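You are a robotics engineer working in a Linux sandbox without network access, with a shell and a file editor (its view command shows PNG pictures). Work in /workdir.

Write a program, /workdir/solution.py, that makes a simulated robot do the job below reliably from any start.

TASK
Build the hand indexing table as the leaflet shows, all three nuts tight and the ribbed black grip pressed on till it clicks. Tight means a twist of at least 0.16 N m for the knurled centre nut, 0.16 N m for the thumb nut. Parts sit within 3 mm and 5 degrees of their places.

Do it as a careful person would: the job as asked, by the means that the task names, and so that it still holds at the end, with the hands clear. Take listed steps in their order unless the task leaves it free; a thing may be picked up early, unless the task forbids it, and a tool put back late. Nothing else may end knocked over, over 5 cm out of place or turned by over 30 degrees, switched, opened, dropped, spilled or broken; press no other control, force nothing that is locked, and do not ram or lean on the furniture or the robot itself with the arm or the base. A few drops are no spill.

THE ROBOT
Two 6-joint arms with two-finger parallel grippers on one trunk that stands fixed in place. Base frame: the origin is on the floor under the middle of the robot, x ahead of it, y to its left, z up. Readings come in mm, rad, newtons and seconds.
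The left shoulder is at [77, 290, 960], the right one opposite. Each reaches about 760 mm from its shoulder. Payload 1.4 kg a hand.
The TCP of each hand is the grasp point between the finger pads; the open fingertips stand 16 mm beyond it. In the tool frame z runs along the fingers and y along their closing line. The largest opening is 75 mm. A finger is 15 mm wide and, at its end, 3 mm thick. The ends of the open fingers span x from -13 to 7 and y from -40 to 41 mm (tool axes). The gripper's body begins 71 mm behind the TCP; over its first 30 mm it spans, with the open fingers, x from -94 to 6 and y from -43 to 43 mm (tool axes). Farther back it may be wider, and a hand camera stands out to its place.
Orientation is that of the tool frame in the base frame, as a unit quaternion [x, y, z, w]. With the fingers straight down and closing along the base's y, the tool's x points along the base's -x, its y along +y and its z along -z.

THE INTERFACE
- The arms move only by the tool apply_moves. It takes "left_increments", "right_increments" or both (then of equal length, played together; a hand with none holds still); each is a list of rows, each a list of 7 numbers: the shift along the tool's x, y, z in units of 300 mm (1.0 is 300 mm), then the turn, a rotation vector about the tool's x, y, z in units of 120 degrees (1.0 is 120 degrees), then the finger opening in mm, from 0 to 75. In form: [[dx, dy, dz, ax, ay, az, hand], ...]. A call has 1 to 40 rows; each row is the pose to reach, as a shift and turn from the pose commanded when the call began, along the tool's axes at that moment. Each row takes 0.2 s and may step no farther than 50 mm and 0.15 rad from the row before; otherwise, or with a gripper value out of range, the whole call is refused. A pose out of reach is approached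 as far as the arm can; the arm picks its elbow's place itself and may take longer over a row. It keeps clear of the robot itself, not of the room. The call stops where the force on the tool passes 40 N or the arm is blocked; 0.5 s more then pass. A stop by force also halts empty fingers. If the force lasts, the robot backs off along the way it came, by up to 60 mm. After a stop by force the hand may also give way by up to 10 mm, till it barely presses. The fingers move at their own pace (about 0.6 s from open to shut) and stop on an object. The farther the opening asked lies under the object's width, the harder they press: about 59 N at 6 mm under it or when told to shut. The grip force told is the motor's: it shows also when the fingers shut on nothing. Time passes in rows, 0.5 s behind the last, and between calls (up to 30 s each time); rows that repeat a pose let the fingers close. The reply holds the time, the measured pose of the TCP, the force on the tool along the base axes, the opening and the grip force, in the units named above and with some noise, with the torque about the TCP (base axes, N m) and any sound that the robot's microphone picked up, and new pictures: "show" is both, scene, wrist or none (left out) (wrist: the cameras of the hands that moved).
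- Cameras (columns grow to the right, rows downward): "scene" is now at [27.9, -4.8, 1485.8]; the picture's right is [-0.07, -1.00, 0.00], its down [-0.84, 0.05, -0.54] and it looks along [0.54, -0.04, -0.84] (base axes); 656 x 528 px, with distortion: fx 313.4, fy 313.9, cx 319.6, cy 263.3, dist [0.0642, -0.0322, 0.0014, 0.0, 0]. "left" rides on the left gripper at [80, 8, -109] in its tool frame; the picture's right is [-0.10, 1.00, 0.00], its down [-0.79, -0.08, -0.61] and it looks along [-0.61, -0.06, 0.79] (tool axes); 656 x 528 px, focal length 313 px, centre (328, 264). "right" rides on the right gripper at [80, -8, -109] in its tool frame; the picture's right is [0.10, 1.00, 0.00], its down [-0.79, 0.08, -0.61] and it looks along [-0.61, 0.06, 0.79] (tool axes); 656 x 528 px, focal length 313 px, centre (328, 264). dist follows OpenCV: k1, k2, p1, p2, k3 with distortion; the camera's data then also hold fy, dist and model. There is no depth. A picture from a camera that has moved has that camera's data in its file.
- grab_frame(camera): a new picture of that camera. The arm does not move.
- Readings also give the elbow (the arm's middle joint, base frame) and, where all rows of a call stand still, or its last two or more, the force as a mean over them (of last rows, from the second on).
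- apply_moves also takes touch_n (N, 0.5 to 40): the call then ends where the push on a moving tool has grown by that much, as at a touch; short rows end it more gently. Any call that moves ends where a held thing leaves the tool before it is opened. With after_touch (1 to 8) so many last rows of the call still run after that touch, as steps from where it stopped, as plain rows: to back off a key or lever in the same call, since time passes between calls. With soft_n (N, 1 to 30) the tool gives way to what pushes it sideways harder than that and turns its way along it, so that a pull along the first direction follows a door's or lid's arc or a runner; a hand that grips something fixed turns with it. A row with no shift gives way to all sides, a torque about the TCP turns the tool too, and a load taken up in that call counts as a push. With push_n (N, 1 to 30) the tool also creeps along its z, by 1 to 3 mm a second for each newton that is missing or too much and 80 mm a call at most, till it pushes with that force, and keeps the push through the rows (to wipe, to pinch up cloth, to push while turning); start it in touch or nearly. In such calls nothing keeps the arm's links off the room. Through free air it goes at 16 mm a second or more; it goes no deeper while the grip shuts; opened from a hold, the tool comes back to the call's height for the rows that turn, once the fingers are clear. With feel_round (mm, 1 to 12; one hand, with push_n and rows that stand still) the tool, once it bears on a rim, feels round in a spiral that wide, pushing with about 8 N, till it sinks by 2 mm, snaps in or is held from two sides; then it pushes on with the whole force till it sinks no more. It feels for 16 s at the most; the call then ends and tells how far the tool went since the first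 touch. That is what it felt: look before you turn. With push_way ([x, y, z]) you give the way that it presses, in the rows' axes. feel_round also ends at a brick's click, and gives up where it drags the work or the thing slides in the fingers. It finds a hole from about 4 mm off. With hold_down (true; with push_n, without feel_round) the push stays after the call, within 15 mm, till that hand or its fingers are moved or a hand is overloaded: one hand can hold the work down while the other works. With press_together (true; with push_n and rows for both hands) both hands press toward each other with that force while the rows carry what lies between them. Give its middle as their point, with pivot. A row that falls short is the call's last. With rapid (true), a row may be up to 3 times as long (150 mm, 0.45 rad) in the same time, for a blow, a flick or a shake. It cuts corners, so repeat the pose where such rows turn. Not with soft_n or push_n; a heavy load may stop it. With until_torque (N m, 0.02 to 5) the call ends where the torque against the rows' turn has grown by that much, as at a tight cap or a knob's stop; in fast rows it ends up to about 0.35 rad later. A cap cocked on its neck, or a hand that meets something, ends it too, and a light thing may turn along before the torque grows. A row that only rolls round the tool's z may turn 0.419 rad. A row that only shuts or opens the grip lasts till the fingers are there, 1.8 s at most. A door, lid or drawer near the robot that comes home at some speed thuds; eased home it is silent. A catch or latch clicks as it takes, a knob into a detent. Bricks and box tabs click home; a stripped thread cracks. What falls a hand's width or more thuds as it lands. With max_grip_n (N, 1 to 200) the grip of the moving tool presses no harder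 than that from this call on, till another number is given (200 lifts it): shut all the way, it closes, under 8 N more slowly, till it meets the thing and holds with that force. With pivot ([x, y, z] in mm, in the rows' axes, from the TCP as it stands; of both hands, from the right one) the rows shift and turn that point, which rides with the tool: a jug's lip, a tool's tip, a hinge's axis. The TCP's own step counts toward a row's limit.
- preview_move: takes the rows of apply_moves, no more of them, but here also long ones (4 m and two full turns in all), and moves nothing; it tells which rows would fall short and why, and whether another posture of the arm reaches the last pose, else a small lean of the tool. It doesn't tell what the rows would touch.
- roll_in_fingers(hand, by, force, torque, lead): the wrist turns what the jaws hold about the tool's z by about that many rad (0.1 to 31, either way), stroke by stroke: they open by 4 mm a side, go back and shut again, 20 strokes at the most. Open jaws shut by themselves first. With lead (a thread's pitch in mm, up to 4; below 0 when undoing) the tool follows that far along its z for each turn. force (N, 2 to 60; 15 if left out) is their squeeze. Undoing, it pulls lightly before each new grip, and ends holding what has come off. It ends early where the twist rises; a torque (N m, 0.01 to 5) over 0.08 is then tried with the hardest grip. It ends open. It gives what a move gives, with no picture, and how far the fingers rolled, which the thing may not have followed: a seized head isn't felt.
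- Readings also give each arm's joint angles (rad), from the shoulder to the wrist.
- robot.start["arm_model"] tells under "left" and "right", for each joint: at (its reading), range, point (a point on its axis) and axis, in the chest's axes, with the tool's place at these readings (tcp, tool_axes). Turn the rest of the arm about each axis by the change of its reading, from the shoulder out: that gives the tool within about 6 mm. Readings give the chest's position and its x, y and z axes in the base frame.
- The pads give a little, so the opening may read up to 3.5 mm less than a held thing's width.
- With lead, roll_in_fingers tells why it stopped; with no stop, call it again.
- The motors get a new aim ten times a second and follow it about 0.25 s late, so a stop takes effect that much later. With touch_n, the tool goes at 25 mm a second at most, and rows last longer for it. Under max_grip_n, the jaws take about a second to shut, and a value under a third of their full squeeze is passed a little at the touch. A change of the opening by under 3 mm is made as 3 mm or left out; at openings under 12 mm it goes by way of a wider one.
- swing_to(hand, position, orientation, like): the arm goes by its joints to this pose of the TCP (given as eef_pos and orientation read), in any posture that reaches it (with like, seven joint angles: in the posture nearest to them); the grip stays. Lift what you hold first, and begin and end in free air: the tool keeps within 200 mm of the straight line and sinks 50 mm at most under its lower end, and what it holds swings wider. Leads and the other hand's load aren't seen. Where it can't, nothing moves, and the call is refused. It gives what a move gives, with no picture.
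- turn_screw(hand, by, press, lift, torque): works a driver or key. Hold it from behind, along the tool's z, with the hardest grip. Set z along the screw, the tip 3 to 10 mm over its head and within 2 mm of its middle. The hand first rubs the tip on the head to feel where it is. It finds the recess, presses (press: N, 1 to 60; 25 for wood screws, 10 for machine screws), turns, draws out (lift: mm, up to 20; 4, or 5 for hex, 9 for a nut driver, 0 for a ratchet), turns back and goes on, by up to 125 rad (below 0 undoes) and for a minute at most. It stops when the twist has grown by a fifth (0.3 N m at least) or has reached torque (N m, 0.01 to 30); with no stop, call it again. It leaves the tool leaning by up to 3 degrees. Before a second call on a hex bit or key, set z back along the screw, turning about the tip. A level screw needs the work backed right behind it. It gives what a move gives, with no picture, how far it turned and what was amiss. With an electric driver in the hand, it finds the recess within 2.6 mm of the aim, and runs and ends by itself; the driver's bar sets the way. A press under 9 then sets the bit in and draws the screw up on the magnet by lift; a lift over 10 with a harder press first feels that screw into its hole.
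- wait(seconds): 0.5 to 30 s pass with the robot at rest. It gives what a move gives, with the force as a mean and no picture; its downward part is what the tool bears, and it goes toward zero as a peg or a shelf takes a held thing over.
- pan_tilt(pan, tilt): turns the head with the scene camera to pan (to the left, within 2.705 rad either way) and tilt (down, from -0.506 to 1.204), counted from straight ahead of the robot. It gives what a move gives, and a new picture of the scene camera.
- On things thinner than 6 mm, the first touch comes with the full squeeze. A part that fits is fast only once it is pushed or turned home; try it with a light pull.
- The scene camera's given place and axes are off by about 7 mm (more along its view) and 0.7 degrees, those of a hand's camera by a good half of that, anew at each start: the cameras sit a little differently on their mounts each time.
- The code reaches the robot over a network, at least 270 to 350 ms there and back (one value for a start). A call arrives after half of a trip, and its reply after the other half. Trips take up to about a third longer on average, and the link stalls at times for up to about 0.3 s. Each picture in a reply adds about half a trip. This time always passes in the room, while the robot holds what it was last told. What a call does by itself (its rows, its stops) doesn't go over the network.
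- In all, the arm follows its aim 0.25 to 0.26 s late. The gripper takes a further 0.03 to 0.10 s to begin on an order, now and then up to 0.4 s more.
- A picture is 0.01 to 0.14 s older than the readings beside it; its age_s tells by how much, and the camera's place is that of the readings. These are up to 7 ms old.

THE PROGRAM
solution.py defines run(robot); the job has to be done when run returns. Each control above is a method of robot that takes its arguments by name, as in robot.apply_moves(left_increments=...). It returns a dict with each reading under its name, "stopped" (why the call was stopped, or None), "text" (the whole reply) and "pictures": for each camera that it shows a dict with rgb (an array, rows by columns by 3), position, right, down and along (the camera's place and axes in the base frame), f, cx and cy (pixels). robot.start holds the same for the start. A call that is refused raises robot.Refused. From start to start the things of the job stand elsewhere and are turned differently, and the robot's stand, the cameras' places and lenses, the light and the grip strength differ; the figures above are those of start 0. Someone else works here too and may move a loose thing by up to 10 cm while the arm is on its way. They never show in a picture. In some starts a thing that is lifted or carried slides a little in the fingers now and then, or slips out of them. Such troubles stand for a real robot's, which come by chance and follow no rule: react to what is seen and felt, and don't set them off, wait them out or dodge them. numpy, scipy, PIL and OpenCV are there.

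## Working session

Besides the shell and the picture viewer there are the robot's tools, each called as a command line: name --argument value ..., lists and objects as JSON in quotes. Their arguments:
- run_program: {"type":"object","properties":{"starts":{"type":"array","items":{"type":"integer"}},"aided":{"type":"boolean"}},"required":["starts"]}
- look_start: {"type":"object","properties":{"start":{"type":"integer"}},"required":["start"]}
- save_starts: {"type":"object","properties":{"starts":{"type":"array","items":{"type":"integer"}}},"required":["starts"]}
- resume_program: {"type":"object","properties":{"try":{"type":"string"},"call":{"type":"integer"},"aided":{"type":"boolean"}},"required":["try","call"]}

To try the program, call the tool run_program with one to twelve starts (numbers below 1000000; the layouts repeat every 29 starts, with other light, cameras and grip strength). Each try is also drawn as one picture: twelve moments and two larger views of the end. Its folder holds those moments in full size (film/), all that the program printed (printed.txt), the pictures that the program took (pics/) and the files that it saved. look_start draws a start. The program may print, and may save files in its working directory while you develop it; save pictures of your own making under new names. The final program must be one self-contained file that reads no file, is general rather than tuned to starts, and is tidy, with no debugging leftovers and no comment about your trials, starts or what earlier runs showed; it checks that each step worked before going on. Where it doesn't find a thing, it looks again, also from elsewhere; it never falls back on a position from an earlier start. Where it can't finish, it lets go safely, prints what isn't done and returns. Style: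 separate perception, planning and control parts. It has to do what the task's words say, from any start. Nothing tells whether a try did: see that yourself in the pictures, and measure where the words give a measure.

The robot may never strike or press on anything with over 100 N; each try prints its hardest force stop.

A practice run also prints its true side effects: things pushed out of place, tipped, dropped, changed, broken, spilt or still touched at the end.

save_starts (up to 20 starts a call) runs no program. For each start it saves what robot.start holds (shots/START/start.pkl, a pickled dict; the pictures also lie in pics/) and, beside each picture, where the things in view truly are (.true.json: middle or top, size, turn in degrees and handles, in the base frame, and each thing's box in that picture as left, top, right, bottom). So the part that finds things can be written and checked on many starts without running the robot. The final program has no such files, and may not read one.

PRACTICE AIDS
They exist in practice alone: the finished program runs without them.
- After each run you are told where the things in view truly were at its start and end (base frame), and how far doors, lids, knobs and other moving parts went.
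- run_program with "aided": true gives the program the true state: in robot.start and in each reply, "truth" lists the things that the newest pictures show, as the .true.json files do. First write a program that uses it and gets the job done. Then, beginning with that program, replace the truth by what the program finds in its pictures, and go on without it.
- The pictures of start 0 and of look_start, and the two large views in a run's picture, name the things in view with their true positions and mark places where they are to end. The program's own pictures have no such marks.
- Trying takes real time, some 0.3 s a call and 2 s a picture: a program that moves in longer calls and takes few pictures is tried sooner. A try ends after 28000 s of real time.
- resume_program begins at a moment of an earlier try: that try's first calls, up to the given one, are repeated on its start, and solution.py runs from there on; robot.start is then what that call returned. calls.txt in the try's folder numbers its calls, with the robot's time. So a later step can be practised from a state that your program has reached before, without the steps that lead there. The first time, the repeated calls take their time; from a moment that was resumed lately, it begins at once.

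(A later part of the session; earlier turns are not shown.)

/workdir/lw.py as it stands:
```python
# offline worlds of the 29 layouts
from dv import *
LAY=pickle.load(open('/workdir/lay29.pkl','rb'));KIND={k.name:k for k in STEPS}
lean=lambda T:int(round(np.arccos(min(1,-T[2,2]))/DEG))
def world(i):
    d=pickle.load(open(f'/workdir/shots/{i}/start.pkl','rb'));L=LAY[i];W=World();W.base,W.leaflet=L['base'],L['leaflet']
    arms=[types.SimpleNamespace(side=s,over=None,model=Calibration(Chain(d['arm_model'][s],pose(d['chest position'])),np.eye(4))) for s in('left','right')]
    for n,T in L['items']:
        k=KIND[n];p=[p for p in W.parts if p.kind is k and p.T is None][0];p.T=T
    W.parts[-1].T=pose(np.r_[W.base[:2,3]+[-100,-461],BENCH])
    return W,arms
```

```bash
cd /workdir && cat src/j_job.py src/e_arm_model.py
```

```text
# ======================================================================================
# The job: the leaflet's steps in their order, each taken up again after a trouble
# ======================================================================================

ATTEMPTS = 10  # troubles in one step
MOVES = 30  # things done in one step
SEARCHES = 2  # of the whole bench for one part
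SETBACKS = (Trouble, ValueError)  # the latter comes from a fit or a plan that has no numerical solution


class Job:
    def __init__(self, robot):
        self.robot, self.world = robot, World()
        self.hands = Hands(robot, self.world)

    def overview(self, pan=0.05, tilt=1.0):
        view = View(self.robot.pan_tilt(pan=pan, tilt=tilt)["pictures"]["scene"])
        return view, [body for arm in self.hands.arms for body in arm.bodies()]

    def stand_by(self):
        """Takes the hands out of the head's view."""
        for arm in self.hands.arms:
            Eye(arm, View(self.robot.start["pictures"][arm.side]), self.world).see_hand()
            with suppress(Stopped):
                arm.glide([arm.model.joints(self.hands.park_pose(arm))], 75)

    def get_ready(self):
        """Surveys the bench with the head, and finds out where the hands truly are."""
        self.hands.park()
        for pan, tilt in ((0.05, 1.0), (0.25, 0.9), (-0.2, 0.9), (0.05, 0.75)):
            view, hands = self.overview(pan, tilt)
            if self.world.find_fixtures(view, hands):
                break
        else:
            raise Trouble("the table's base and the leaflet aren't to be seen")
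        self.world.survey(view, hands)
        for arm in self.hands.arms:
            self.calibrate(arm)
            self.hands.park()

    def calibrate(self, arm):
        """Lets a hand look at the base from several sides."""
        target, good = carry(self.world.base, [-15, 0, 15]), 0
        for yaw, distance in ((0, 270), (0, 230), (60, 230), (25, 210), (-60, 230), (-25, 210), (0, 200), (40, 250)):
            planner = self.hands.planner(arm)
            views = [planner.outlook(target, distance, yaw, lean) for lean in range(5 + 15 * (good % 2), 50, 5)]
            views = [T for T in views if np.isfinite(planner.strain(T)) and planner.clearance(T, 75) > 8]
            if views and good < 5:
                self.hands.travel(arm, views[0])
                eye = Eye(arm, arm.view(), self.world)
                good += eye.see_base()
                eye.see_hand()
        if good < 3:
            raise Trouble(f"the {arm.side} camera doesn't make out the base")

    def inspect(self):
        """Lets a hand's camera check a part that only the head has seen; tells whether there was one."""
        part = min((part for part in self.world.parts if part.loose and not part.checked),
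                   key=lambda part: part.T[1, 3], default=None)
        if part:
            point = part.middle
            eye = self.hands.look_at(point)
            if eye:
                eye.see_around(point, but=part)
            part.checked = True
            if eye and not (eye.see_part(part, 30) or eye.see_part(part, 120)):
                part.lose(None)
        return part is not None

    def leads(self, part):
        """Points near which a lost part may lie: where it was, where the head sees its like, and where it doesn't
        see well."""
        if part.last is not None:
            yield np.r_[carry(part.last, part.kind.shape.middle)[:2], BENCH + 20]
        for pan in (0.05, -0.3, 0.35):
            self.hands.park()
            view, hands = self.overview(pan)
            hunt = Hunt(part, self.world)
            hunt.add(view, [(shape, inv(view.T) @ T) for shape, T in self.world.bodies(part) + hands])
            yield from hunt.spots(self.world.base[:3, 3], 480)[:2]
        for x, y in ((60, 110), (60, -110), (-110, 0), (-160, 250), (-160, -250), (40, -300), (40, 280)):
            yield self.world.base[:3, 3] + [x, y, 20]

    def finds(self, part, likely):
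        """What the hands' cameras find along the leads; each place is searched once."""
        searched = []
        for point in (point for point in self.leads(part) if is_new(point, searched, 30)):
            wide = self.hands.hunt(part, point)
            for spot in (spot for spot in wide.spots(point, 140) if is_new(spot, searched, 20)):
                searched.append(spot)
                yield (self.hands.hunt(part, spot) if is_new(spot, [point], 50) else wide).find(spot, likely)
            searched.append(point)

    def find(self, part):
        """Looks for a part whose place isn't known, first on its seat if it was lost on the way in there."""
        kind, likely = part.kind, [] if part.last is None else [part.last, *self.world.nests(part)]
        for seat in self.world.open_seats(part) if likely else ():
            if np.linalg.norm(np.cross((seat - part.last)[:3, 3], kind.way)) < 15:
                seat, last = nearest(seat @ kind.alike, part.last), part.last
                likely += [shifted(seat, -kind.way * short) for short in np.arange(0, kind.entry + 8, 5)]
                part.T = part.seat = seat
                if self.sits(None, part, kind.entry if kind.squeeze else 0):
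                    return
                part.lose(last)
        best = Find(0.2 if part.sought else 0.3, None)
        for found in self.finds(part, likely):
            best = max(best, found, key=lambda found: found.sureness)
            if best.sureness > 0.41:
                break
        if best.T is None:
            part.sought += 1
            raise Trouble(f"the {kind.name} isn't to be found")
        part.put(best.T, 3 if self.world.touches(part, best.T) else 6)
        log('   FOUND', kind.name, '%.2f' % best.sureness, part.middle.round(0), 'down', part.rest.down, 'perched' if part.perched else '', 'tilt %.0f' % (np.arccos(np.clip(-best.T[2, :3] @ part.rest.down, -1, 1)) / DEG))

    def recover(self):
        """Gets the hands out into free air, and empty."""
        for arm in self.hands.arms:
            if arm.load:
                place = arm.T @ arm.load.T
                with suppress(Stopped):
                    arm.fingers(0)
                if arm.width < arm.load.width - 6:
                    arm.load.part.lose(place)
                    arm.load = None
            if arm.exit:
                self.hands.back_out(arm)
                arm.trust_readings()
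            if arm.load:
                stance = self.hands.strategist.laying(arm)
                if stance is None:
                    raise Trouble("there is no place to lay it down")
                self.hands.lay(arm, stance, doubtful=True)

    def sits(self, arm, part, height=0.0):
        """Whether a part is seen on its seat, or no higher over it than given; an arm that is near looks first."""
        for yaw in (None if arm else 0, 50, -50):
            eye = self.hands.look(arm) if yaw is None else self.hands.look_at(part.seat[:3, 3], yaw)
            short = eye and eye.see_seated(part)
            log('   seat', part.kind.name, short)
            if short is not None and short < height + 2.5:
                return True
        return False

    def check_seat(self, arm, part, height=0.0):
        if not self.sits(arm, part, height):
            part.lose(part.seat)
            raise Trouble("it isn't seen on its seat")

    def install(self, plan):
        """Takes the held part to its seat and leaves it there."""
        hands, arm, part, kind = self.hands, plan.arm, plan.part, plan.part.kind
        put_on = hands.start_nut if kind.squeeze else hands.press_on if kind is GRIP else hands.feed
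        for attempt in range(3):
            if attempt or np.linalg.norm(np.cross((plan.goal - arm.T @ arm.load.T)[:3, 3], kind.way)) > 3:
                hands.back_out(arm)
                plan = hands.present(plan)
            arm.exit = plan.place._replace(T=shifted(plan.goal @ inv(arm.load.T), -kind.way * (kind.entry + 8)))
            try:
                put_on(arm, plan.goal)
                break
            except Miss as miss:
                print(f"{kind.name}: {miss}")
                if attempt == 2:
                    raise
        part.T = part.seat = plan.goal
        hands.release(arm, plan.place._replace(back=Z) if kind.squeeze else plan.place)
        self.check_seat(arm, part, kind.entry if kind.squeeze else 0)

    def approach(self, choose):
        """Hovers over parts till the plan that choose() gives suits what the hand's camera sees."""
        plan = choose()
        for _ in range(5):
            if plan is None:
                raise Trouble("there is no way to take it")
            self.hands.hover(plan)
            before, plan = plan, choose()
            if (type(plan) is type(before) and plan.arm is before.arm and plan.part is before.part
                    and np.all(np.less(apart(before.pick.T, plan.pick.T), (15, 0.3)))):
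                return plan
        raise Trouble("it shows differently at each look")

    def move(self, choose):
        """Carries out the plan that choose() gives."""
        plan = self.approach(choose)
        arm, part = plan.arm, plan.part
        log('==', part.kind.name, arm.side, 'DRAG' if isinstance(plan, Drag) else 'final' if plan.final else 'STAGE', 'lean %.0f' % (np.arccos(min(1, -plan.pick.T[2, 2])) / DEG), 't', arm.reply['time'])
        part.blame(plan)
        if isinstance(plan, Drag):
            self.hands.drag(plan)
        else:
            self.hands.grasp(plan)
            if plan.final:
                self.install(plan)
                part.fitted = not part.kind.squeeze
            else:
                self.hands.back_out(arm)
                self.hands.lay(arm, plan.place, doubtful=part.overturned or part.perched)
        part.mishaps.clear()

    def find_strays(self):
        """Looks for a lost part that hasn't been looked for yet; tells whether there was one."""
        for part in self.world.parts:
            if part.kind.seats and part.T is None and not part.sought:
                self.find(part)
                return True
        return False

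    def square_plate(self):
        """Turns the face plate square if it isn't, with its nut eased; tells whether that had to be done."""
        (plate,), (nut,) = self.world.parts_of(PLATE), self.world.parts_of(CENTRE_NUT)
        eye = self.hands.look_at(plate.seat[:3, 3])
        angle = eye.see_turn(plate) if eye else 0
        log('   plate turned %.1f' % (angle / DEG))
        if abs(angle) < (3.8 if nut.fitted else 2) * DEG:
            return False
        if nut.fitted:
            nut.fitted = False
            self.hands.rotate(nut, np.pi)
        self.hands.rotate(plate, -angle)
        return True

    def prepare(self):
        """Does one thing that makes the bench ready for building; tells whether there was one to do."""
        strategist = self.hands.strategist
        if self.inspect() or self.find_strays():
            return True
        for part in self.world.parts:
            if part.kind.seats and part.loose and strategist.hemmed_in(part) and strategist.relocate(part):
                self.move(lambda: strategist.relocate(part))
                return True
        return False

    def advance(self, kind):
        """Does one thing that brings the parts of a kind nearer to being fitted; tells whether there was one to do."""
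        strategist = self.hands.strategist
        parts = [part for part in self.world.parts_of(kind) if not part.fitted]
        if not parts:
            return kind in (PLATE, CENTRE_NUT) and self.square_plate()
        started, loose = [part for part in parts if part.seat is not None], [part for part in parts if part.loose]
        if started:
            self.check_seat(self.hands.tighten(started[0]) if kind.squeeze else None, started[0])
            started[0].fitted = True
        elif self.find_strays():
            pass
        elif not loose:
            if parts[0].sought >= SEARCHES:
                raise Trouble("it is gone")
            self.find(parts[0])
        elif blocking := next(filter(strategist.relocate, strategist.in_the_way(kind)), None):
            self.move(lambda: strategist.relocate(blocking))
        else:
            self.move(lambda: strategist.fetch([part for part in parts if part.loose]))
        return True

    def persist(self, name, action):
        """Repeats an action till it has nothing left to do, and puts things in order after each trouble."""
        troubles, muddled = 0, True
        for _ in range(MOVES):
            try:
                if muddled:
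                    self.recover()
                    muddled = False
                if not action():
                    return
                snapshot(self, name)
            except SETBACKS as trouble:
                print(f"{name}: {trouble}")
                log('TROUBLE', trouble)
                troubles, muddled = troubles + 1, True
                if troubles >= ATTEMPTS:
                    break
        raise Trouble(f"{name}: given up")

    def build(self):
        self.stand_by()
        self.persist("looking round", self.get_ready)
        with suppress(Trouble):
            self.persist("making ready", self.prepare)
        for kind in STEPS:
            self.persist(kind.name, lambda: self.advance(kind))

    def withdraw(self):
        """Leaves nothing in the fingers and takes the hands away from the table."""
        for _ in range(3):
            with suppress(*SETBACKS):
                self.recover()
                self.hands.park()
                return


def run(robot):
    job = Job(robot)
    try:
        job.build()
    except SETBACKS as trouble:
        print(trouble)
    job.withdraw()
    missing = [part.kind.name for part in job.world.parts if part.kind.seats and not part.fitted]
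    print("Not fitted: " + ", ".join(missing) if missing else "The table is built.")


# ======================================================================================
# Perception II: where a hand truly is, given its joints. Pictures of known things
# correct the joints' readings, their sag, the shoulder's place and the camera's mount.
# ======================================================================================

class Chain:
    """An arm's kinematics: a turning foot, three parallel joints and a two-joint wrist."""

    def __init__(self, model, chest):
        active = np.any(model["axis"], axis=1)
        self.at, self.limits = np.array(model["at"])[active], np.array(model["range"])[active]
        self.points = carry(chest, np.array(model["point"])[active])
        self.axes = unit(np.array(model["axis"])[active] @ chest[:3, :3].T)
        self.tool = chest @ pose(model["tcp"], Rotation.from_matrix(np.transpose(model["tool_axes"])).as_matrix())
        self.wrist = self.points[5] + self.axes[5] * (self.axes[5] @ (self.points[4] - self.points[5]))
        self.crook = angle_about(self.axes[1], *np.diff(self.points[1:4], axis=0))

    def links(self, q):
        T, links = np.eye(4), []
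        for k in range(6):
            T = T @ spin(self.axes[k], q[..., k] - self.at[k], self.points[k])
            links.append(T)
        return links

    def forward(self, q):
        return self.links(q)[-1] @ self.tool

    def inverse(self, T, reached=False):
        """The joints for tool poses; NaN where the arm is too short, unless it is known to have reached them."""
        (foot, shoulder, elbow, pitch), (up, n, _, _, yaw, roll) = self.points[:4], self.axes
        motion = T @ inv(self.tool)
        first = angle_about(up, self.wrist - foot, (motion @ np.r_[self.wrist, 1])[..., :3] - foot)
        motion = spin(up, -first, foot) @ motion
        R, wrist = motion[..., :3, :3], (motion @ np.r_[self.wrist, 1])[..., :3]
        new_roll = R @ roll
        new_yaw = unit(np.cross(n, new_roll)) * np.sign(yaw @ np.cross(n, roll))
        total = angle_about(n, yaw, new_yaw)
        bend = rot(np.multiply.outer(total, n))
        fifth = angle_about(new_yaw, bend @ roll, new_roll)
        sixth = angle_about(new_roll, new_yaw, R @ yaw)
        reach = wrist - bend @ (self.wrist - pitch) - shoulder
        upper, fore = elbow - shoulder, pitch - elbow
        cosine = ((reach ** 2).sum(-1) - upper @ upper - fore @ fore) / (2 * np.sqrt((upper @ upper) * (fore @ fore)))
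        third = np.arccos(np.clip(cosine, -1, 1)) - self.crook
        second = angle_about(n, upper + rot(np.multiply.outer(third, n)) @ fore, reach)
        q = self.at + np.stack([first, second, third, total - second - third, fifth, sixth], -1)
        middle = self.limits.mean(1)
        return np.where(reached | (np.abs(cosine)[..., None] < 1), middle + wrap(q - middle), np.nan)

    def slack(self, q):
        """How far the tightest joint is from its limit, or the elbow from straight; negative out of reach."""
        limit = np.minimum(q - self.limits[:, 0], self.limits[:, 1] - q).min(-1)
        stretch = 3.4 * (1 - np.cos((q[..., 2] - self.at[2] + self.crook) / 2))
        return np.nan_to_num(np.minimum(limit, stretch), nan=-1)

    def torques(self, q, point, force, moment=(0, 0, 0)):
        """The joint torques in N m that go with a force at a point of the tool and a moment."""
        links = self.links(q)
        at = (links[5] @ self.tool @ np.r_[point, 1])[..., :3]
        return np.stack([((np.cross(at - (link @ np.r_[pivot, 1])[..., :3], force) / 1000 + moment)
                          * (link[..., :3, :3] @ axis)).sum(-1)
                         for link, pivot, axis in zip(links, self.points, self.axes)], -1)

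    def wrist_load(self, q):
        """The torque that the hand's weight puts on the two wrist joints."""
        return self.torques(q, [-44, 0, -90], -Z) * [0, 0, 0, 11, 7, 0]


class Calibration:
    """A Kalman filter over one arm's errors; drift takes up what the others don't explain."""

    MOUNT, OFFSET, SAG, FOOT, DRIFT = (slice(k, k + 6) for k in range(0, 30, 6))

    def __init__(self, chain, mount):
        self.chain, self.nominal_mount = chain, mount
        self.x, self.sigma = np.zeros(30), np.zeros(30)
        self.x[self.SAG] = np.array([0, 0, 0, 0.4, 0.9, 0]) * DEG
        self.sigma[self.MOUNT] = np.r_[3, 3, 4, np.full(3, 0.3 * DEG)]
        self.sigma[self.OFFSET] = np.array([1.5, 1, 1, 3, 3, 3]) * DEG
        self.sigma[self.SAG] = np.array([0, 0, 0, 0.25, 0.5, 0]) * DEG
        self.sigma[self.FOOT] = np.r_[20, 20, 6, np.array([1, 1, 2]) * DEG]
        self.sigma[self.DRIFT] = np.r_[0.9, 0.9, 0.6, np.full(3, 0.12 * DEG)]
        self.P, self.last = np.diag(self.sigma ** 2), chain.at

    def frame(self, x):
        foot = self.chain.points[0]
        return pose(foot + x[self.DRIFT][:3]) @ from_twist(x[self.FOOT]) @ pose(-foot)

    def joint_errors(self, q, x):
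        return x[self.OFFSET] + x[self.SAG] * self.chain.wrist_load(q)

    def tool(self, q, x=None):
        """The tool's true pose in the room at these joint readings."""
        x = self.x if x is None else x
        return self.frame(x) @ self.chain.forward(q + self.joint_errors(q, x)) @ pose(R=rot(x[self.DRIFT][3:]))

    def joints(self, T):
        """The joint readings at which the tool truly has these poses."""
        q = self.chain.inverse(inv(self.frame(self.x)) @ T @ pose(R=rot(-self.x[self.DRIFT][3:])))
        return q - self.joint_errors(np.nan_to_num(q) - self.x[self.OFFSET], self.x)

    def mount(self, x=None):
        return self.nominal_mount @ from_twist((self.x if x is None else x)[self.MOUNT])

    def camera(self, q, x=None):
        return self.tool(q, x) @ self.mount(x)

    def moved_to(self, q):
        keep = np.ones(30)
        keep[self.DRIFT] = 0.8 * np.exp(-np.abs(q - self.last).max() / (30 * DEG))
        self.x *= keep
        self.P = self.P * np.outer(keep, keep) + np.diag((1 - keep ** 2) * self.sigma ** 2)
        self.last = q

    def expect(self, seen, noise):
        """The pose seen(x) that a body should have before the camera, its covariance and gradient."""
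        T, H = seen(self.x), np.zeros((6, 30))
        for k in np.flatnonzero(self.sigma):
            step = 1e-3 * self.sigma[k]
            H[:, k] = to_twist(inv(T) @ seen(self.x + step * np.eye(30)[k])) / step
        return T, H @ self.P @ H.T + noise, H

    def learn(self, expected, fit):
        T, cov, H = expected
        gain, surprise = self.P @ H.T @ np.linalg.inv(cov), to_twist(inv(T) @ fit.T)
        self.x = self.x + gain @ surprise
        if np.linalg.norm(surprise[:3]) < 12:  # a larger step is too far from linear to gain certainty from
            self.P = self.P - gain @ (cov - fit.cov) @ gain.T
```

```bash
cd /workdir && cat src/f_world.py src/h_control.py
```

```text
# ======================================================================================
# Perception III: what lies where on the bench, kept up to date from all three cameras
# ======================================================================================

Match = namedtuple("Match", "quality expected fit")
WORK_AREA = np.array([170, -560]), np.array([850, 620])
APRON = 265  # mm of bench before the spindle


def spread(R, shift, turn):
    """The covariance of a body's twist, from deviations along and about its parent's axes."""
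    both = np.kron(np.eye(2), R)
    return both.T @ np.diag(np.r_[np.broadcast_to(shift, 3), np.broadcast_to(turn, 3) * DEG] ** 2) @ both


def model_noise(T, share):
    """What a small error in a body's size does to its pose before the camera."""
    toward = np.r_[inv(T)[:3, 3] * share, 0, 0, 0]
    return np.outer(toward, toward) + spread(np.eye(3), 0.1, 0.08)


def depth_off(T, goal, way, eye):
    """How far a body seen at T is short of goal, given that it is on the way there and that its distance from the
    eye is uncertain."""
    off, ray = (goal - T)[:3, 3], unit(T[:3, 3] - eye)
    across = ray - way * (ray @ way)
    return (off - ray * np.clip(off @ across / (across @ across + 0.03), -7, 7)) @ way


def nearest(poses, T):
    """Of several poses the one that is turned least from T."""
    return poses[np.einsum("nij,ij->n", poses[:, :3, :3], T[:3, :3]).argmax()]


def level(T, rest):
    """The pose nearest to T in which a body lies as in rest."""
    return pose([*T[:2, 3], rest[2, 3]], rot(Z * heading(T @ inv(rest))) @ rest[:3, :3])


@dataclass(eq=False)
class Part:
    kind: Kind
    T: np.ndarray = None  # None while it is in a hand or its place isn't known
    rest: Rest = None  # the way of lying that it is nearest to
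    perched: bool = False  # whether it leans, or lies on something else than the bench
    in_holder: bool = False
    checked: bool = False  # whether a hand's camera has seen it where it is
    sought: int = 0  # how often it has been looked for in vain
    last: np.ndarray = None  # where it was before it was lost
    seat: np.ndarray = None  # the pose on the table that it has been brought to
    fitted: bool = False
    dragged: float = 0.0  # mm in all
    mishaps: Counter = field(default_factory=Counter)  # costs for the arms and grasps that didn't work with it

    def __post_init__(self):
        self.rest = self.stander.rests[0]

    def lose(self, last):
        self.T, self.last, self.seat, self.fitted = None, last, None, False

    def blame(self, plan):
        """Makes a plan's arm and its way of taking this part dearer, till a move with it has worked."""
        self.mishaps.update({plan.arm.side: 0.4, getattr(plan, "grasp", "drag"): 0.6})

    def put(self, T, doubt):
        """Notes that it is at a pose, give or take so many mm and thrice as many degrees."""
        twins, rests = T @ self.stander.same, self.stander.rests
        heights = twins[:, 2, :3] @ np.transpose([rest.down for rest in rests])
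        twin, rest = np.unravel_index(heights.argmin(), heights.shape)
        self.rest, T = rests[rest], twins[twin]
        lying, centre = level(T, self.rest.T), pose(self.kind.shape.middle)
        self.perched = bool(np.any(np.greater(apart(lying @ centre, T @ centre), (doubt, 3 * doubt * DEG))))
        self.T, self.checked, self.sought = T if self.perched else lying, True, 0

    @property
    def stander(self):
        """The kind of the thing that touches the bench."""
        return self.kind.holder if self.in_holder else self.kind

    @property
    def shape(self):
        return self.kind.nested if self.in_holder else self.kind.shape

    @property
    def middle(self):
        return carry(self.T, self.kind.shape.middle)

    @property
    def loose(self):
        return self.T is not None and self.seat is None

    @property
    def overturned(self):
        return self.rest in self.kind.rests[1:]

    def holds(self):
        """The grasps that suit how it lies, and the turns of the part after which they suit as well."""
        if self.overturned:
            return self.rest.grasps, self.rest.same
        return self.kind.grasps + (self.rest.grasps if self.perched else []), self.kind.same


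class World:
    def __init__(self):
        self.base = self.leaflet = None
        self.parts = [Part(kind, in_holder=bool(kind.holder)) for kind in STEPS for _ in kind.seats] + [Part(GEAR)]

    def parts_of(self, kind):
        return [part for part in self.parts if part.kind is kind]

    def bodies(self, but=None):
        """All known bodies in the room; of the part left out, its holder stays."""
        known = [(BASE, self.base), (LEAFLET, self.leaflet)]
        known += [(part.shape, part.T) for part in self.parts if part is not but]
        if but is not None and but.in_holder:
            known.append((but.kind.holder.shape, but.T))
        return [(shape, T) for shape, T in known if T is not None]

    def lift(self, part):
        """Notes that a part is being taken up."""
        if part.in_holder:
            self.parts.append(Part(part.kind.holder, part.T, checked=True))
            part.in_holder, part.rest = False, part.kind.rests[0]
        part.lose(part.T)

    def touches(self, part, T):
        """Whether a part would touch a known thing at a pose."""
        return any(gap(part.shape, T, *body, 7) < 6 for body in self.bodies(part))

    def nests(self, part):
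        """Poses in which a part would lie in its holder again."""
        return [holder.T @ pose(along * Y) for holder in self.parts_of(part.kind.holder) if holder.loose
                for along in (-14, -7, 0, 7, 14)]

    def on_bench(self, points):
        """Which of some points lie over the part of the bench that is worked on, and not behind the leaflet."""
        offsets, behind = (points - self.base[:3, 3])[..., :2], carry(inv(self.leaflet), points)
        return (((offsets > [5 - APRON, -480]) & (offsets < [230, 358])).all(-1)
                & ((behind[..., 0] < 0) | (np.abs(behind[..., 1]) > 215)))

    def open_seats(self, part):
        """The places on the table that are still to be filled by a part of this kind."""
        taken = [other.seat[:3, 3] for other in self.parts_of(part.kind)
                 if other is not part and other.seat is not None]
        seats = [self.base @ seat for seat in part.kind.seats]
        return [seat for seat in seats if all(np.linalg.norm(seat[:3, 3] - place) > 5 for place in taken)]

    def needed(self, kinds):
        """The bodies that parts of some kinds make up on their way to their seats."""
        return [(kind.shape, shifted(self.base @ seat, -kind.way * short))
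                for kind in kinds for seat in kind.seats for short in (0, kind.entry + 6)]

    def foreseen(self, kind):
        """The world as it will be when it is a kind's turn."""
        later = copy(self)
        later.parts = [copy(part) if part.kind in STEPS[:STEPS.index(kind)] else part for part in self.parts]
        for part in [part for part in later.parts if part not in self.parts and part.seat is None]:
            later.lift(part)
            part.T = part.seat = later.open_seats(part)[0]
        return later

    def find_fixtures(self, view, hands):
        """Finds the base and the leaflet in a picture of the whole bench."""
        camera, on_bench = inv(view.T), pose(BENCH * Z)
        hidden = view.cover([(shape, camera @ T) for shape, T in hands])
        found = search(view, BASE, on_bench, (-0.4, 0.4), *WORK_AREA, hidden, 1)
        if not found or found[0][0] < 0.55:
            return False
        fit = locate(view, BASE, camera @ found[0][1], spread(np.eye(3), [8, 8, 0.1], [0.1, 0.1, 5]), reach=4)
        base = level(view.T @ fit.T, on_bench)
        found = search(view, LEAFLET_FOOT, on_bench, (-0.4, 0.4), base[:2, 3] + [60, -350], base[:2, 3] + [450, 350],
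                       hidden | view.cover([(BASE, fit.T)]), 1)
        if not found or fit.support < 0.25:
            return False
        cov = spread(np.eye(3), [8, 15, 0.5], [0.3, 0.3, 3])
        fit = max((locate(view, LEAFLET, camera @ found[0][1] @ pose(y * Y), cov, reach=6)
                   for y in range(-175, 176, 25)), key=lambda fit: fit.support)
        self.base, self.leaflet = base, level(view.T @ fit.T, on_bench)
        return fit.support > 0.57

    def survey(self, view, hands):
        """Looks over the whole bench for the table's parts, largest first, and then for other things."""
        for part in sorted(self.parts, key=lambda part: -np.prod(part.kind.shape.size) * bool(part.kind.seats)):
            hidden = view.cover([(shape, inv(view.T) @ T) for shape, T in self.bodies() + hands], 1)
            yaws = (-0.9, 0.9) if part.in_holder else part.rest.yaws
            found = search(view, part.shape, part.rest.T, yaws, *WORK_AREA, hidden, 1)
            part.T = next((T for score, T in found if score > 0.4), None)


class Eye:
    """One picture from a hand's camera, and what it tells about the arm and the things in it."""

    def __init__(self, arm, view, world):
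        self.arm, self.model, self.view, self.world, self.q = arm, arm.model, view, world, arm.q
        self.model.moved_to(self.q)

    @property
    def camera(self):
        self.view.T = self.model.camera(self.q)
        return self.view.T

    def hand(self):
        tool = inv(self.model.mount())
        return [(finger_shape(round(self.arm.width)), tool), (PALM, tool)]

    def others(self, part=None, load=True):
        """All that may hide a part, or the base when there is none, in the camera's frame."""
        camera, arm = inv(self.camera), self.arm
        bodies = [(shape, camera @ T) for shape, T in self.world.bodies(part) if part or shape is not BASE]
        if arm.load and load:
            bodies.append((arm.load.part.kind.shape, inv(self.model.mount()) @ arm.load.T))
        return self.hand() + bodies

    def see_hand(self):
        """Corrects the camera's mount by the hand's own edges."""
        marks = hand_marks(round(self.arm.width))
        expected = self.model.expect(lambda x: inv(self.model.mount(x)), spread(np.eye(3), [0.4, 0.4, 0.7], 0.15))
        T, cov, _ = expected
        starts = [None] + [slide(self.view, marks, shifted(T, Z * z), cov, (), 24) for z in (-8, -4, 0, 4, 8)]
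        fit = max((fit_edges(self.view, marks, T, cov, start=start) for start in starts), key=lambda fit: fit.support)
        if fit.support > 0.35:
            self.model.learn(expected, fit)
        return fit.support > 0.35

    def expect(self, T, shift=0, turn=0, share=0.001):
        noise = model_noise(inv(self.camera) @ T, share) + spread(T[:3, :3], shift, turn)
        return self.model.expect(lambda x: inv(self.model.camera(self.q, x)) @ T, noise)

    def see_base(self):
        """Corrects the arm's model by the base; tells whether it was seen well."""
        base, others = self.world.base, self.others()
        expected = self.expect(base)
        T, cov, _ = expected
        fits = [locate(self.view, BASE, T, cov, others)]
        if np.trace(cov[:3, :3]) > 4 ** 2:
            fits += [fit_edges(self.view, BASE, T, cov, self.hand(), (20, 12, 6, 3.5, 2.5), rough)
                     for rough in home_in(self.view, BASE, T, cov, self.view.cover(self.hand()), 3)]
        fit = max(fits, key=lambda fit: fit.support)
        if fit.support > 0.35 and fit.count > 120:
            self.model.learn(expected, fit)
            return True
        return False

    def match(self, part, radius):
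        """The best Match for a part that lies on the bench within a radius of where it was."""
        others = [body for body in self.others(part) if not (part.in_holder and body[0] is part.kind.holder.shape)]
        hidden, centre, best = self.view.cover(others), part.middle[:2], Match(0, None, None)
        yaws = heading(part.T) + np.array([-0.7, 0.7]) if part.in_holder else part.rest.yaws
        found = search(self.view, part.shape, part.rest.T, yaws, centre - radius, centre + radius, hidden, 2)
        for rough in [part.T] + [T for score, T in found if score > 0.35]:
            for twist in part.kind.twists:
                turned = spin(Z, twist * DEG, carry(rough, part.kind.shape.middle)) @ rough
                expected = self.expect(turned, [5, 5, 0.2], [0.3, 0.3, 15], 0.006)
                fit = locate(self.view, part.shape, *expected[:2], others)
                support = fit.support / (1 if part.in_holder else part.kind.crispness)
                if fit.count > 40 and support > 0.25:
                    in_view = 0.3 if fit.count > 300 and support > 0.4 else 0.7
                    colour = likeness(self.view, *template(self.view, part.shape, fit.T), hidden, in_view)
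                    colour += 0.3 * ramp(support, 0.55, 0.65) * (fit.count > 90)  # glare may wash the colour out
                    best = max(best, Match(support * colour, expected, fit), key=lambda match: match.quality)
        return best

    def see_part(self, part, radius):
        """Finds a loose part within a radius of where it was; tells whether it did."""
        if part.perched:
            return self.see_perched(part)
        match = self.match(part, radius)
        if match.quality <= 0.15:
            return False
        self.model.learn(match.expected, match.fit)
        seen = level(self.camera @ match.fit.T, part.rest.T)
        part.T, part.checked = seen if part.in_holder else nearest(seen @ part.rest.alike, part.T), True
        return True

    def see_perched(self, part):
        fit = locate(self.view, part.shape, *self.expect(part.T, 1.5, 2, 0.004)[:2], self.others(part))
        seen = fit.support > 0.3 * part.kind.crispness and fit.count > 30
        if seen:
            part.T = self.camera @ fit.T
        return seen

    def vacant(self, part):
        """Whether bare bench shows where a part should lie."""
        points, colour = template(self.view, part.shape, inv(self.camera) @ part.T)
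        pixels = self.view.project(points[colour > 0])
        u, v = pixels[self.view.shows(pixels)].round().astype(int).T
        bench = self.view.colours[v, u, 0] * ~self.view.cover(self.others(part))[v, u]
        return bench.sum() > 0.6 * len(pixels)

    def see_around(self, point, but=None):
        """Checks the loose parts round a point; one that has gone from its place and isn't near it is lost."""
        for part in self.world.parts:
            if part is but or not part.loose or np.linalg.norm(part.middle - point) > 140:
                continue
            middle = carry(inv(self.camera), part.middle)
            if middle[2] > 100 and self.view.shows(self.view.project(middle), 25) and not self.see_part(part, 15):
                if self.vacant(part) and not self.see_part(part, 120):
                    part.lose(part.T)

    def see_load(self):
        """Measures how the held part sits in the fingers; tells whether it was seen there. Its distance from the
        camera shows poorly, so half of that is taken from where it was gripped."""
        load, camera = self.arm.load, inv(self.model.mount())
        shape, others, R = load.part.kind.shape, self.others(load.part, False), load.T[:3, :3]
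        firm = locate(self.view, shape, camera @ load.gripped, spread(R, [1.2, 0.5, 1.2], [0.7, 1.5, 0.7]), others)
        slid = locate(self.view, shape, camera @ load.T, spread(R, [4, 0.7, 4], [2, 8, 2]), others)
        fit = slid if slid.support > firm.support + 0.06 else firm
        if fit.support < 0.4:
            swung = max((locate(self.view, shape, camera @ T, spread(T[:3, :3], [3, 0.7, 3], [2, 6, 2]), others)
                         for T in spin(Y, np.arange(-60, 61, 10) * DEG, 10 * Z) @ load.first),
                        key=lambda fit: fit.support * (fit.count > 40))
            if swung.count > 40 and swung.support > max(0.35, fit.support + 0.12):
                fit, load.gripped = swung, inv(camera) @ swung.T
        if fit.support < 0.22:
            return False
        ray = unit(fit.T[:3, 3])
        load.T = inv(camera) @ shifted(fit.T, 0.5 * ray * (ray @ (camera @ load.gripped - fit.T)[:3, 3]))
        if fit is slid:
            load.gripped = load.T
        return True

    def see_seated(self, part):
        """How far a part is short of its seat; None unless it is seen straight on the way there."""
        kind, others = part.kind, self.others(part)
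        fits = [locate(self.view, kind.shape, *self.expect(shifted(part.seat, -kind.way * short),
                                                           0.5 + 2 * np.abs(kind.way), 0.7, 0.003)[:2], others)
                for short in np.arange(0, min(kind.entry, 30) + 1, 5)]
        best = max(fits, key=lambda fit: fit.support * (fit.count > 30))
        askew = locate(self.view, kind.shape, *self.expect(part.seat, 3, 5, 0.004)[:2], others)
        if best.count <= 30 or best.support < max(0.22, askew.support - 0.16):
            return None
        short = depth_off(self.camera @ best.T, part.seat, kind.way, self.camera[:3, 3])
        sure = best.support + 0.5 * contrast(self.view, kind.shape, best.T, others) > 0.33
        return short if sure and short > -4 else None

    def see_turn(self, part):
        """The angle by which a seated part is turned about the vertical from the nearest heading that it may have."""
        others = self.others(part)
        fit = max((locate(self.view, part.shape, *self.expect(T, 0.7, [0.5, 0.5, 6], 0.003)[:2], others)
                   for T in part.seat @ spin(Z, np.multiply(part.kind.twists, DEG))), key=lambda fit: fit.support)
        return wrap(heading(self.camera @ fit.T) - heading(part.seat), 2 * np.pi / len(part.kind.alike))


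# ======================================================================================
# Control I: moving one arm. Its joints are soft and stick, so rows lead the way they go.
# ======================================================================================

ROW_UNITS = np.r_[np.full(3, 300.0), np.full(3, 120 * DEG)]
STIFFNESS = np.array([75.0, 80, 80, 10, 10, 10])  # N m for each rad that a joint is off its aim
FRICTION = np.array([0.13, 0.42, 0.38, 0.24, 0.22, 0.25]) * DEG  # how far each joint trails its aim
DITHER = np.array([0.3, 1.0, 1.0, 0.6, 0.5, 0.7]) * DEG


class Trouble(Exception):
    """A step didn't go as planned; the message says what was seen or felt."""


class Stopped(Trouble):
    """The robot ended a move before its last row."""


class NoWay(Trouble):
    """A hand hasn't set out, since no free way was found for it."""


class Miss(Trouble):
    """A part that is still in the hand didn't go home."""


@dataclass
class Load:
    part: Part
    width: float
    T: np.ndarray  # the part's pose in the tool's frame
    gripped: np.ndarray  # the same, when it last slid
    first: np.ndarray  # the same, when the fingers closed
    lay: np.ndarray  # its orientation in the room at that time

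    @property
    def body(self):
        return self.part.kind.shape, self.T


class Arm:
    def __init__(self, robot, side):
        start = robot.start
        self.robot, self.side, self.load = robot, side, None
        self.over = None  # the tool pose that the hand hovers for
        self.exit = None  # while the hand is close among things: a Stance whose pose is in free air
        self.chain = Chain(start["arm_model"][side], pose(start["chest position"], np.transpose(start["chest axes"])))
        self.read(start)
        self.model = Calibration(self.chain, inv(self.chain.forward(self.q)) @ View(start["pictures"][side]).T)
        self.aim, self.opening = self.q, min(75.0, self.width)

    def read(self, reply):
        self.reply = reply
        turn = Rotation.from_quat(reply[f"{self.side}_orientation"]).as_matrix()
        self.q = self.chain.inverse(pose(reply[f"{self.side}_eef_pos"], turn), reached=True)
        self.width = reply[f"{self.side}_gripper_width"]

    @property
    def T(self):
        return self.model.tool(self.q)

    def bodies(self):
        return [(finger_shape(round(self.width)), self.T), (WRIST, self.T)]

    @property
    def twist(self):
        """The torque about the vertical with which the hand turns something clockwise."""
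        return self.reply[f"{self.side}_wrist_torque"][2]

    @property
    def point(self):
        """Where forces act, in the tool's frame: at the middle of the load."""
        return carry(self.load.T, self.load.part.kind.shape.middle) if self.load else 0 * Z

    def give(self, q, push=0 * Z):
        """How far beyond q the joints must aim to bear the load and to push with a force."""
        weight = self.load.part.kind.weight if self.load else 0
        return self.chain.torques(q, self.point, push + weight * Z) / STIFFNESS

    def play(self, path, opening=None, push=0 * Z, **options):
        """Runs rows of joints; opening and push are one value or one for each row."""
        if not np.isfinite(path).all():
            raise Trouble(f"the {self.side} arm doesn't reach that far")
        aims, openings = [self.aim], [self.opening]
        for q, width in zip(np.clip(path + self.give(path, push), *self.chain.limits.T),
                            np.broadcast_to(self.opening if opening is None else opening, len(path))):
            count = 1 + int(max(np.divide(apart(*self.chain.forward(np.array([aims[-1], q]))), (45, 0.145))))
            aims += list(np.linspace(aims[-1], q, count + 1)[1:])
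            openings += [width] * count
        for first in range(1, len(aims), 40):
            chunk = slice(first, first + 40)
            start = inv(self.chain.forward(self.aim))
            rows = [[*(to_twist(start @ T) / ROW_UNITS).tolist(), float(width)]
                    for T, width in zip(self.chain.forward(np.array(aims[chunk])), openings[chunk])]
            try:
                self.read(self.robot.apply_moves(**{f"{self.side}_increments": rows}, **options))
            except self.robot.Refused as refusal:
                raise Trouble(f"a move of the {self.side} arm was refused: {refusal}") from refusal
            self.aim, self.opening = aims[chunk][-1], openings[chunk][-1]
            short = [key for key in self.reply if key.startswith(f"{self.side} hand")]
            if self.reply["stopped"] or short:
                self.trust_readings()
                raise Stopped(f"the {self.side} arm stopped: {self.reply['stopped'] or short[0]}")

    def lead(self, path):
        """The rows that make the joints follow a path in spite of their friction."""
        path = np.vstack([self.q, path])
        stuck, rows = np.zeros(6), []
        for before, q in zip(path, path[1:]):
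            stuck = np.clip(stuck + 3 * (q - before), -FRICTION, FRICTION)
            rows.append(q + stuck)
        return np.array(rows)

    def glide(self, waypoints, opening=None, step=32):
        """Goes through joint waypoints, easing in and out."""
        points = np.vstack([self.q] + list(waypoints))
        lengths = np.r_[0, np.cumsum((np.abs(np.diff(points, axis=0)) * JOINT_LEVERS).max(1) + 1e-6)]
        fine = np.array([np.interp(np.linspace(0, lengths[-1], 60), lengths, joint) for joint in points.T]).T
        tools = self.chain.forward(fine)
        steps = [max(d / step, a / 0.1) for d, a in (apart(A, B) for A, B in zip(tools, tools[1:]))]
        effort = np.r_[0, np.cumsum(steps) + 1e-9 * np.arange(1, 60)]
        count = int(effort[-1]) + 3
        speed = np.minimum(1, np.minimum(np.arange(count) + 0.5, count - 0.5 - np.arange(count)) / 2)
        marks = np.cumsum(speed) / speed.sum() * effort[-1]
        self.play(self.lead(np.array([np.interp(marks, effort, joint) for joint in fine.T]).T), opening)

    def straight(self, T, step):
        """Joints along the straight line from here to a tool pose."""
        here = self.T
        turn, count = rotvec(here[:3, :3].T @ T[:3, :3]), int(np.ceil(max(np.divide(apart(here, T), (step, 0.05)))))
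        shares = np.linspace(0, 1, max(count, 1) + 1)[1:]
        return self.model.joints(np.array([pose((1 - s) * here[:3, 3] + s * T[:3, 3], here[:3, :3] @ rot(turn * s))
                                           for s in shares]))

    def line(self, T, step=10, opening=None, **options):
        self.play(self.lead(self.straight(T, step)), opening, **options)

    def settle(self, T, opening=None):
        """Goes to a near pose and shakes the friction out; what is left is the command's own error."""
        q = self.model.joints(T)
        swings = np.repeat([1, -0.8, 0.62, -0.46, 0.32, -0.2, 0], 2)[:-1]
        self.play(np.vstack([self.straight(T, 12), q + swings[:, None] * DITHER]), opening)
        if apart(self.T, T)[0] > 12:
            raise Stopped(f"the {self.side} hand is held off its way")
        self.trust_readings()

    def trust_readings(self):
        """Takes the place where the free arm has come to rest for the one that it was told."""
        self.aim = self.q + self.give(self.q)

    def wiggle(self, T, way, level):
        """Presses the load along a way while it circles and rocks about a pose, the more the higher the level."""
        count = np.arange(26)
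        swell = np.minimum(1, np.minimum(count + 1, 25 - count) / 5)[:, None]
        u = unit(np.cross(way, X))
        circle, rock = (swell * (np.outer(np.cos(a), u) + np.outer(np.sin(a), np.cross(way, u)))
                        for a in (count * 2 * np.pi / 7, count * 2 * np.pi / -11))
        rock = 0.5 * rock + np.outer(np.sin(count * 2 * np.pi / 9), way) * swell
        centre = carry(T, self.point)
        tools = [pose(centre + 1.3 * level * c, rot(r * (0.6 + 0.5 * level) * DEG)) @ pose(-centre) @ T
                 for c, r in zip(circle, rock)]
        self.play(self.lead(self.model.joints(np.array(tools))), push=(1.5 + 0.8 * level) * way)

    def slide(self, T, push):
        """Draws the load to a pose while it pushes with a force."""
        path = np.linspace(self.q, self.model.joints(T), 4)[[0, 1, 2, 3, 3]]
        self.play(self.lead(path), push=push)

    def fingers(self, opening, **options):
        """Moves the fingers while the arm stays where it is and pushes on nothing."""
        self.play(np.array([self.q] * 4), opening, **options)

    def view(self):
        view = View(self.robot.grab_frame(camera=self.side)["pictures"][self.side])
        self.q = self.chain.inverse(view.T @ inv(self.model.nominal_mount), reached=True)
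        return view
```

```bash
cd /workdir && cat t48.py; cat dbg.py; cat x_stop.py; ls runs | tail -30; cat sim.py | head -80
```

```text
from dv import *
from scipy.optimize import least_squares
L=258.
def go(run):
    try: F,R=fits(run);J=snap(run)
    except Exception as e: return
    for arm in J.hands.arms:
        M=arm.model;s=arm.side;C=M.chain
        D=[f for f in F if f['what']=='see_base' and f['side']==s and f['support']>.36 and f['ok']]
        D=D[::max(1,len(D)//70)]+[f for f in D if f['q'][2]<42*DEG][:25]
        x0=M.x.copy();x0[6:]=0;x0[M.SAG]=np.array([0,0,0,.4,.9,0])*DEG;idx=[k for k in range(6,24) if M.sigma[k]]
        def full(u): x=x0.copy();x[idx]+=u[:len(idx)]*M.sigma[idx];return x
        Q=np.array([f['q'] for f in D]);A=np.array([J.world.base@inv(f['T'])@inv(M.mount()) for f in D])
        half=(Q[:,2]-C.at[2]+C.crook)/2
        def errs(u,m):
            x=full(u);dq=M.joint_errors(Q,x)
            if m==1: dq=dq+np.outer(u[-1]*10/(L*np.sin(half)),[0,.5,-1,.5,0,0])
            B=M.frame(x)@C.forward(Q+dq)
            if m==2:
                d=unit((C.links(Q)[3]@np.r_[C.points[3],1])[:,:3]-(C.links(Q)[1]@np.r_[C.points[1],1])[:,:3]);B[:,:3,3]-=d*(u[-1]*.1/np.sin(half)**2)[:,None]
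            return np.c_[(A-B)[:,:3,3],rotvec(B[:,:3,:3].transpose(0,2,1)@A[:,:3,:3])/DEG]
        line=f'{run[4:]} {s[0]} n{len(D)} q3>={Q[:,2].min()/DEG:.0f}'
        for m in (0,1,2):
            r=min((least_squares(lambda u:np.r_[(errs(u,m)/[1,1,1,.2,.2,.2]).ravel(),u],np.r_[np.zeros(len(idx)),e0],loss='soft_l1') for e0 in ((-1,1) if m==1 else (0,))),key=lambda r:r.cost);x=full(r.x)
            line+=f' | M{m} {r.cost:.0f}'+(f' e {r.x[-1]*10:.1f}' if m==1 else f' c {r.x[-1]*.1:.3f}' if m==2 else '')+(f' off {(x[7:10]/DEG).round(1)} foot {x[18:21].round(0)}' if m<2 else '')
        print(line,flush=True)
for run in sorted(glob.glob('runs/041_*')): go(run[5:])


# ---------------- development only ----------------
import pickle as _pk, time as _tm, os as _os
np.set_printoptions(suppress=True,precision=2,linewidth=200)
_LOG=open('log.txt','a');_FITS=[];_N=[0];_REP=[]
def log(*a):
    print(f'[{_N[0]}]',*a,file=_LOG,flush=True)
_name={id(BASE):'base',id(LEAFLET):'leaflet'}
KINDS=STEPS+[GEAR,CRADLE,STAND]
for _k in KINDS:
    _name[id(_k.shape)]=_k.name
    if _k.holder: _name[id(_k.nested)]=_k.name+'+'
def _draw(view,items,size=420):
    pts=[view.project(carry(T,visible_edges(view,s,T,o)[:,:3])) for s,T,o in items]
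    al=np.vstack(pts)
    if len(al): c=(al.max(0)+al.min(0))/2;r=int(np.ptp(al,axis=0).max()/2+25)
    else: c=view.centre;r=328
    k=size/(2*r);M=np.array([[-k,0,size/2+k*c[0]],[0,-k,size/2+k*c[1]]])
    im=cv2.warpAffine((255*(view.rgb[:,:,::-1]/255)**.8).astype(np.uint8),M,(size,size),flags=cv2.INTER_CUBIC)
    for p,col in zip(pts,[(255,0,255),(255,255,0),(0,0,255),(255,0,0)]*5):
        for q in p@M[:,:2].T+M[:,2]: cv2.circle(im,tuple((q*16).astype(int).tolist()),11,col,-1,cv2.LINE_AA,4)
    return im
_locate=locate;_seen=[]
def locate(view,shape,guess,cov,others=(),reach=12):
    f=_locate(view,shape,guess,cov,others,reach);_seen.append((f,shape,guess,others));return f
def _wrap_eye(name):
    orig=getattr(Eye,name)
    def w(self,*a,**k):
        _seen.clear();t=_tm.process_time();before=self.camera.copy();r=orig(self,*a,**k)
        if _seen:
            f,sh,g,o=max(_seen,key=lambda e:e[0].support*(e[0].count>30))
            if f.count:
                log(name,self.arm.side,_name.get(id(sh)),'ok' if r is not None and r is not False else 'NO','sup',np.array([e[0].support for e in _seen]),'n',f.count,'d',to_twist(inv(g)@f.T)*[1,1,1,57,57,57],'cam moved',(self.camera-before)[:3,3],'%.1fs'%(_tm.process_time()-t))
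                im=_draw(self.view,[(sh,f.T,o)]);cv2.putText(im,f'{_N[0]} {name[4:]} {f.support:.2f}',(3,14),0,.5,(0,0,255),1);cv2.imwrite(f'o{_N[0]:04d}_{name[4:]}.jpg',im)
                _FITS.append(dict(others=[(_name[id(a)],b) for a,b in o if id(a) in _name],n=_N[0],what=name,side=self.arm.side,name=_name.get(id(sh)),T=f.T,support=f.support,cam=self.camera,q=self.q,width=self.arm.width,mount=self.model.mount(),ok=r is not None and r is not False))
        return r
    setattr(Eye,name,w)
for _n in [n for n in dir(Eye) if n.startswith('see_') and n!='see_around']: _wrap_eye(_n)
class _Spy:
    def __init__(s,r): s.r=r;s.start=r.start;s.Refused=r.Refused
    def __getattr__(s,n):
        f=getattr(s.r,n)
        def w(**k):
            rep=f(**k)
            if n!='preview_move': _N[0]+=1
            _REP.append((n,k,{a:(b if a!='pictures' else {c:{x:y for x,y in p.items() if x!='rgb'} for c,p in b.items()}) for a,b in rep.items()}))
            odd={a:b for a,b in rep.items() if b is not None and not a.startswith(('left_','right_','chest','head','left joints','right joints')) and a not in('text','time','pictures','taken','stops so far') and not a.startswith('stopped in')}
            if odd: log(n,odd)
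            return rep
        return w
def snapshot(J,tag,*more):
    r=J.robot
    class P(_pk.Pickler):
        def persistent_id(s,o):
            if o is r: return ('r',0)
            if isinstance(o,Kind): return ('k',o.name)
            if isinstance(o,Rest): return ('s',o.kind.name,o.kind.rests.index(o))
            if isinstance(o,type) and o.__name__ in globals() and o.__module__==Arm.__module__: return ('c',o.__name__)
    P(open(f'snap{_N[0]}.pkl','wb')).dump((J,_N[0],more));log('snapshot',tag)
def restore(path,robot):
    class U(_pk.Unpickler):
        def persistent_load(s,p):
            if p[0]=='r': return robot
            if p[0]=='c': return globals()[p[1]]
            k=[k for k in KINDS if k.name==p[1]][0];return k if p[0]=='k' else k.rests[p[2]] if p[0]=='s' else None if p[0]=='g' else k.holder.shape
    J,_N[0],more=U(open(path,'rb')).load()
    return (J,*more)
def finish():
    _pk.dump((_FITS,_REP),open('dbg.pkl','wb'))
def state(arm,seated,tag):
    log(tag,'pos',(arm.T-seated)[:3,3],'tilt',rotvec(arm.T[:3,:3]@seated[:3,:3].T)/DEG,'F',arm.reply[arm.side+'_wrist_force'],'w',arm.width)
_settle=Arm.settle
def _s(self,T,opening=None):
    _settle(self,T,opening);q=self.model.joints(T)
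    a=self.chain.torques(self.q,self.point,-Z)/STIFFNESS/FRICTION
    log('  settle',self.side[0],'err',(self.T-T)[:3,3].round(1),'extra weight %.2f'%(a@((self.q-q)/FRICTION)/(a@a)),'w',self.width)
Arm.settle=_s

SETBACKS=(Trouble,)
_run=run
def run(robot):
    robot=_Spy(robot)
    try:
        if RESUME:
            J,=restore(RESUME,robot);Job.__init__=lambda self,r:self.__dict__.update(J.__dict__)
        _run(robot)
    except Exception:
        import traceback;print(traceback.format_exc()[-500:]);log(traceback.format_exc()[-700:])
    finish()
_ready=Job.get_ready
def _r(self):
    if not RESUME: _ready(self);snapshot(self,'ready')
Job.get_ready=_r
_stand=Job.stand_by
Job.stand_by=lambda self: None if RESUME else _stand(self)

def _build(self):
    with suppress(Trouble):
        self.persist("making ready", self.prepare)
    for kind in STEPS[:STOP]:
        self.persist(kind.name, lambda: self.advance(kind))
Job.build=_build
STOP=3
040_start146
040_start147
041_start140
041_start144
041_start148
041_start149
041_start150
041_start151
041_start152
041_start153
041_start154
041_start155
041_start156
041_start157
042_start151
043_start151
044_start152
045_start158
045_start159
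045_start160
045_start161
045_start162
045_start163
045_start164
045_start165
045_start166
045_start167
045_start168
045_start169
047_start169
# dry run of the planner on the true layouts
from lw import *
def apply(W,plan):
    p=plan.part
    if isinstance(plan,Drag): p.T=shifted(p.T,plan.by);p.dragged+=np.linalg.norm(plan.by);return f'DRAG[{p.kind.name} {plan.arm.side[0]} lean{lean(plan.pick.T)} by{plan.by[:2].round()} r{plan.pick.room:.1f}]'
    W.lift(p);p.T=plan.goal;p.rest=max(p.kind.rests,key=lambda r:max(-(p.T@p.kind.same)[:,2,:3]@r.down));p.T=level(nearest(p.T@p.kind.same,level(p.T,p.rest.T)),p.rest.T) if p.overturned else p.T
    if plan.final: p.seat=plan.goal;p.fitted=True;return f'{p.kind.name.split()[-1][:3]}{plan.arm.side[0].upper()}{lean(plan.pick.T)}'+(f'(r{plan.pick.room:.1f})' if plan.pick.room<4.4 else '')
    return f'STAGE[{p.kind.name} {plan.arm.side[0]} lean{lean(plan.pick.T)} r{plan.pick.room:.1f}]'
for i in map(int,sys.argv[1:]) if sys.argv[1:] else range(29):
    W,arms=world(i);S=Strategist(W,arms);out=[];t=time.time();worst=0
    for p in W.parts[:-1]:
        for _ in range(3):
            if S.hemmed_in(p):
                plan=S.relocate(p);out.append('early '+(apply(W,plan) if plan else 'NONE '+p.kind.name))
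                if not plan: break
    for k in STEPS:
        for _ in range(8):
            ps=[p for p in W.parts if p.kind is k and not p.fitted]
            if not ps: break
            t1=time.time();bl=[S.relocate(p) or out.append('STUCK '+p.kind.name) for p in S.in_the_way(k)];plan=next(filter(None,bl),None) or S.fetch(ps);worst=max(worst,time.time()-t1)
            if not plan:
                out.append('NOWAY '+k.name)
                for p in ps: W.lift(p);p.T=p.seat=W.open_seats(p)[0];p.fitted=True
            else: out.append(apply(W,plan))
    print(i,'%.0fs/%.0fs'%(time.time()-t,worst),*out,flush=True)
```

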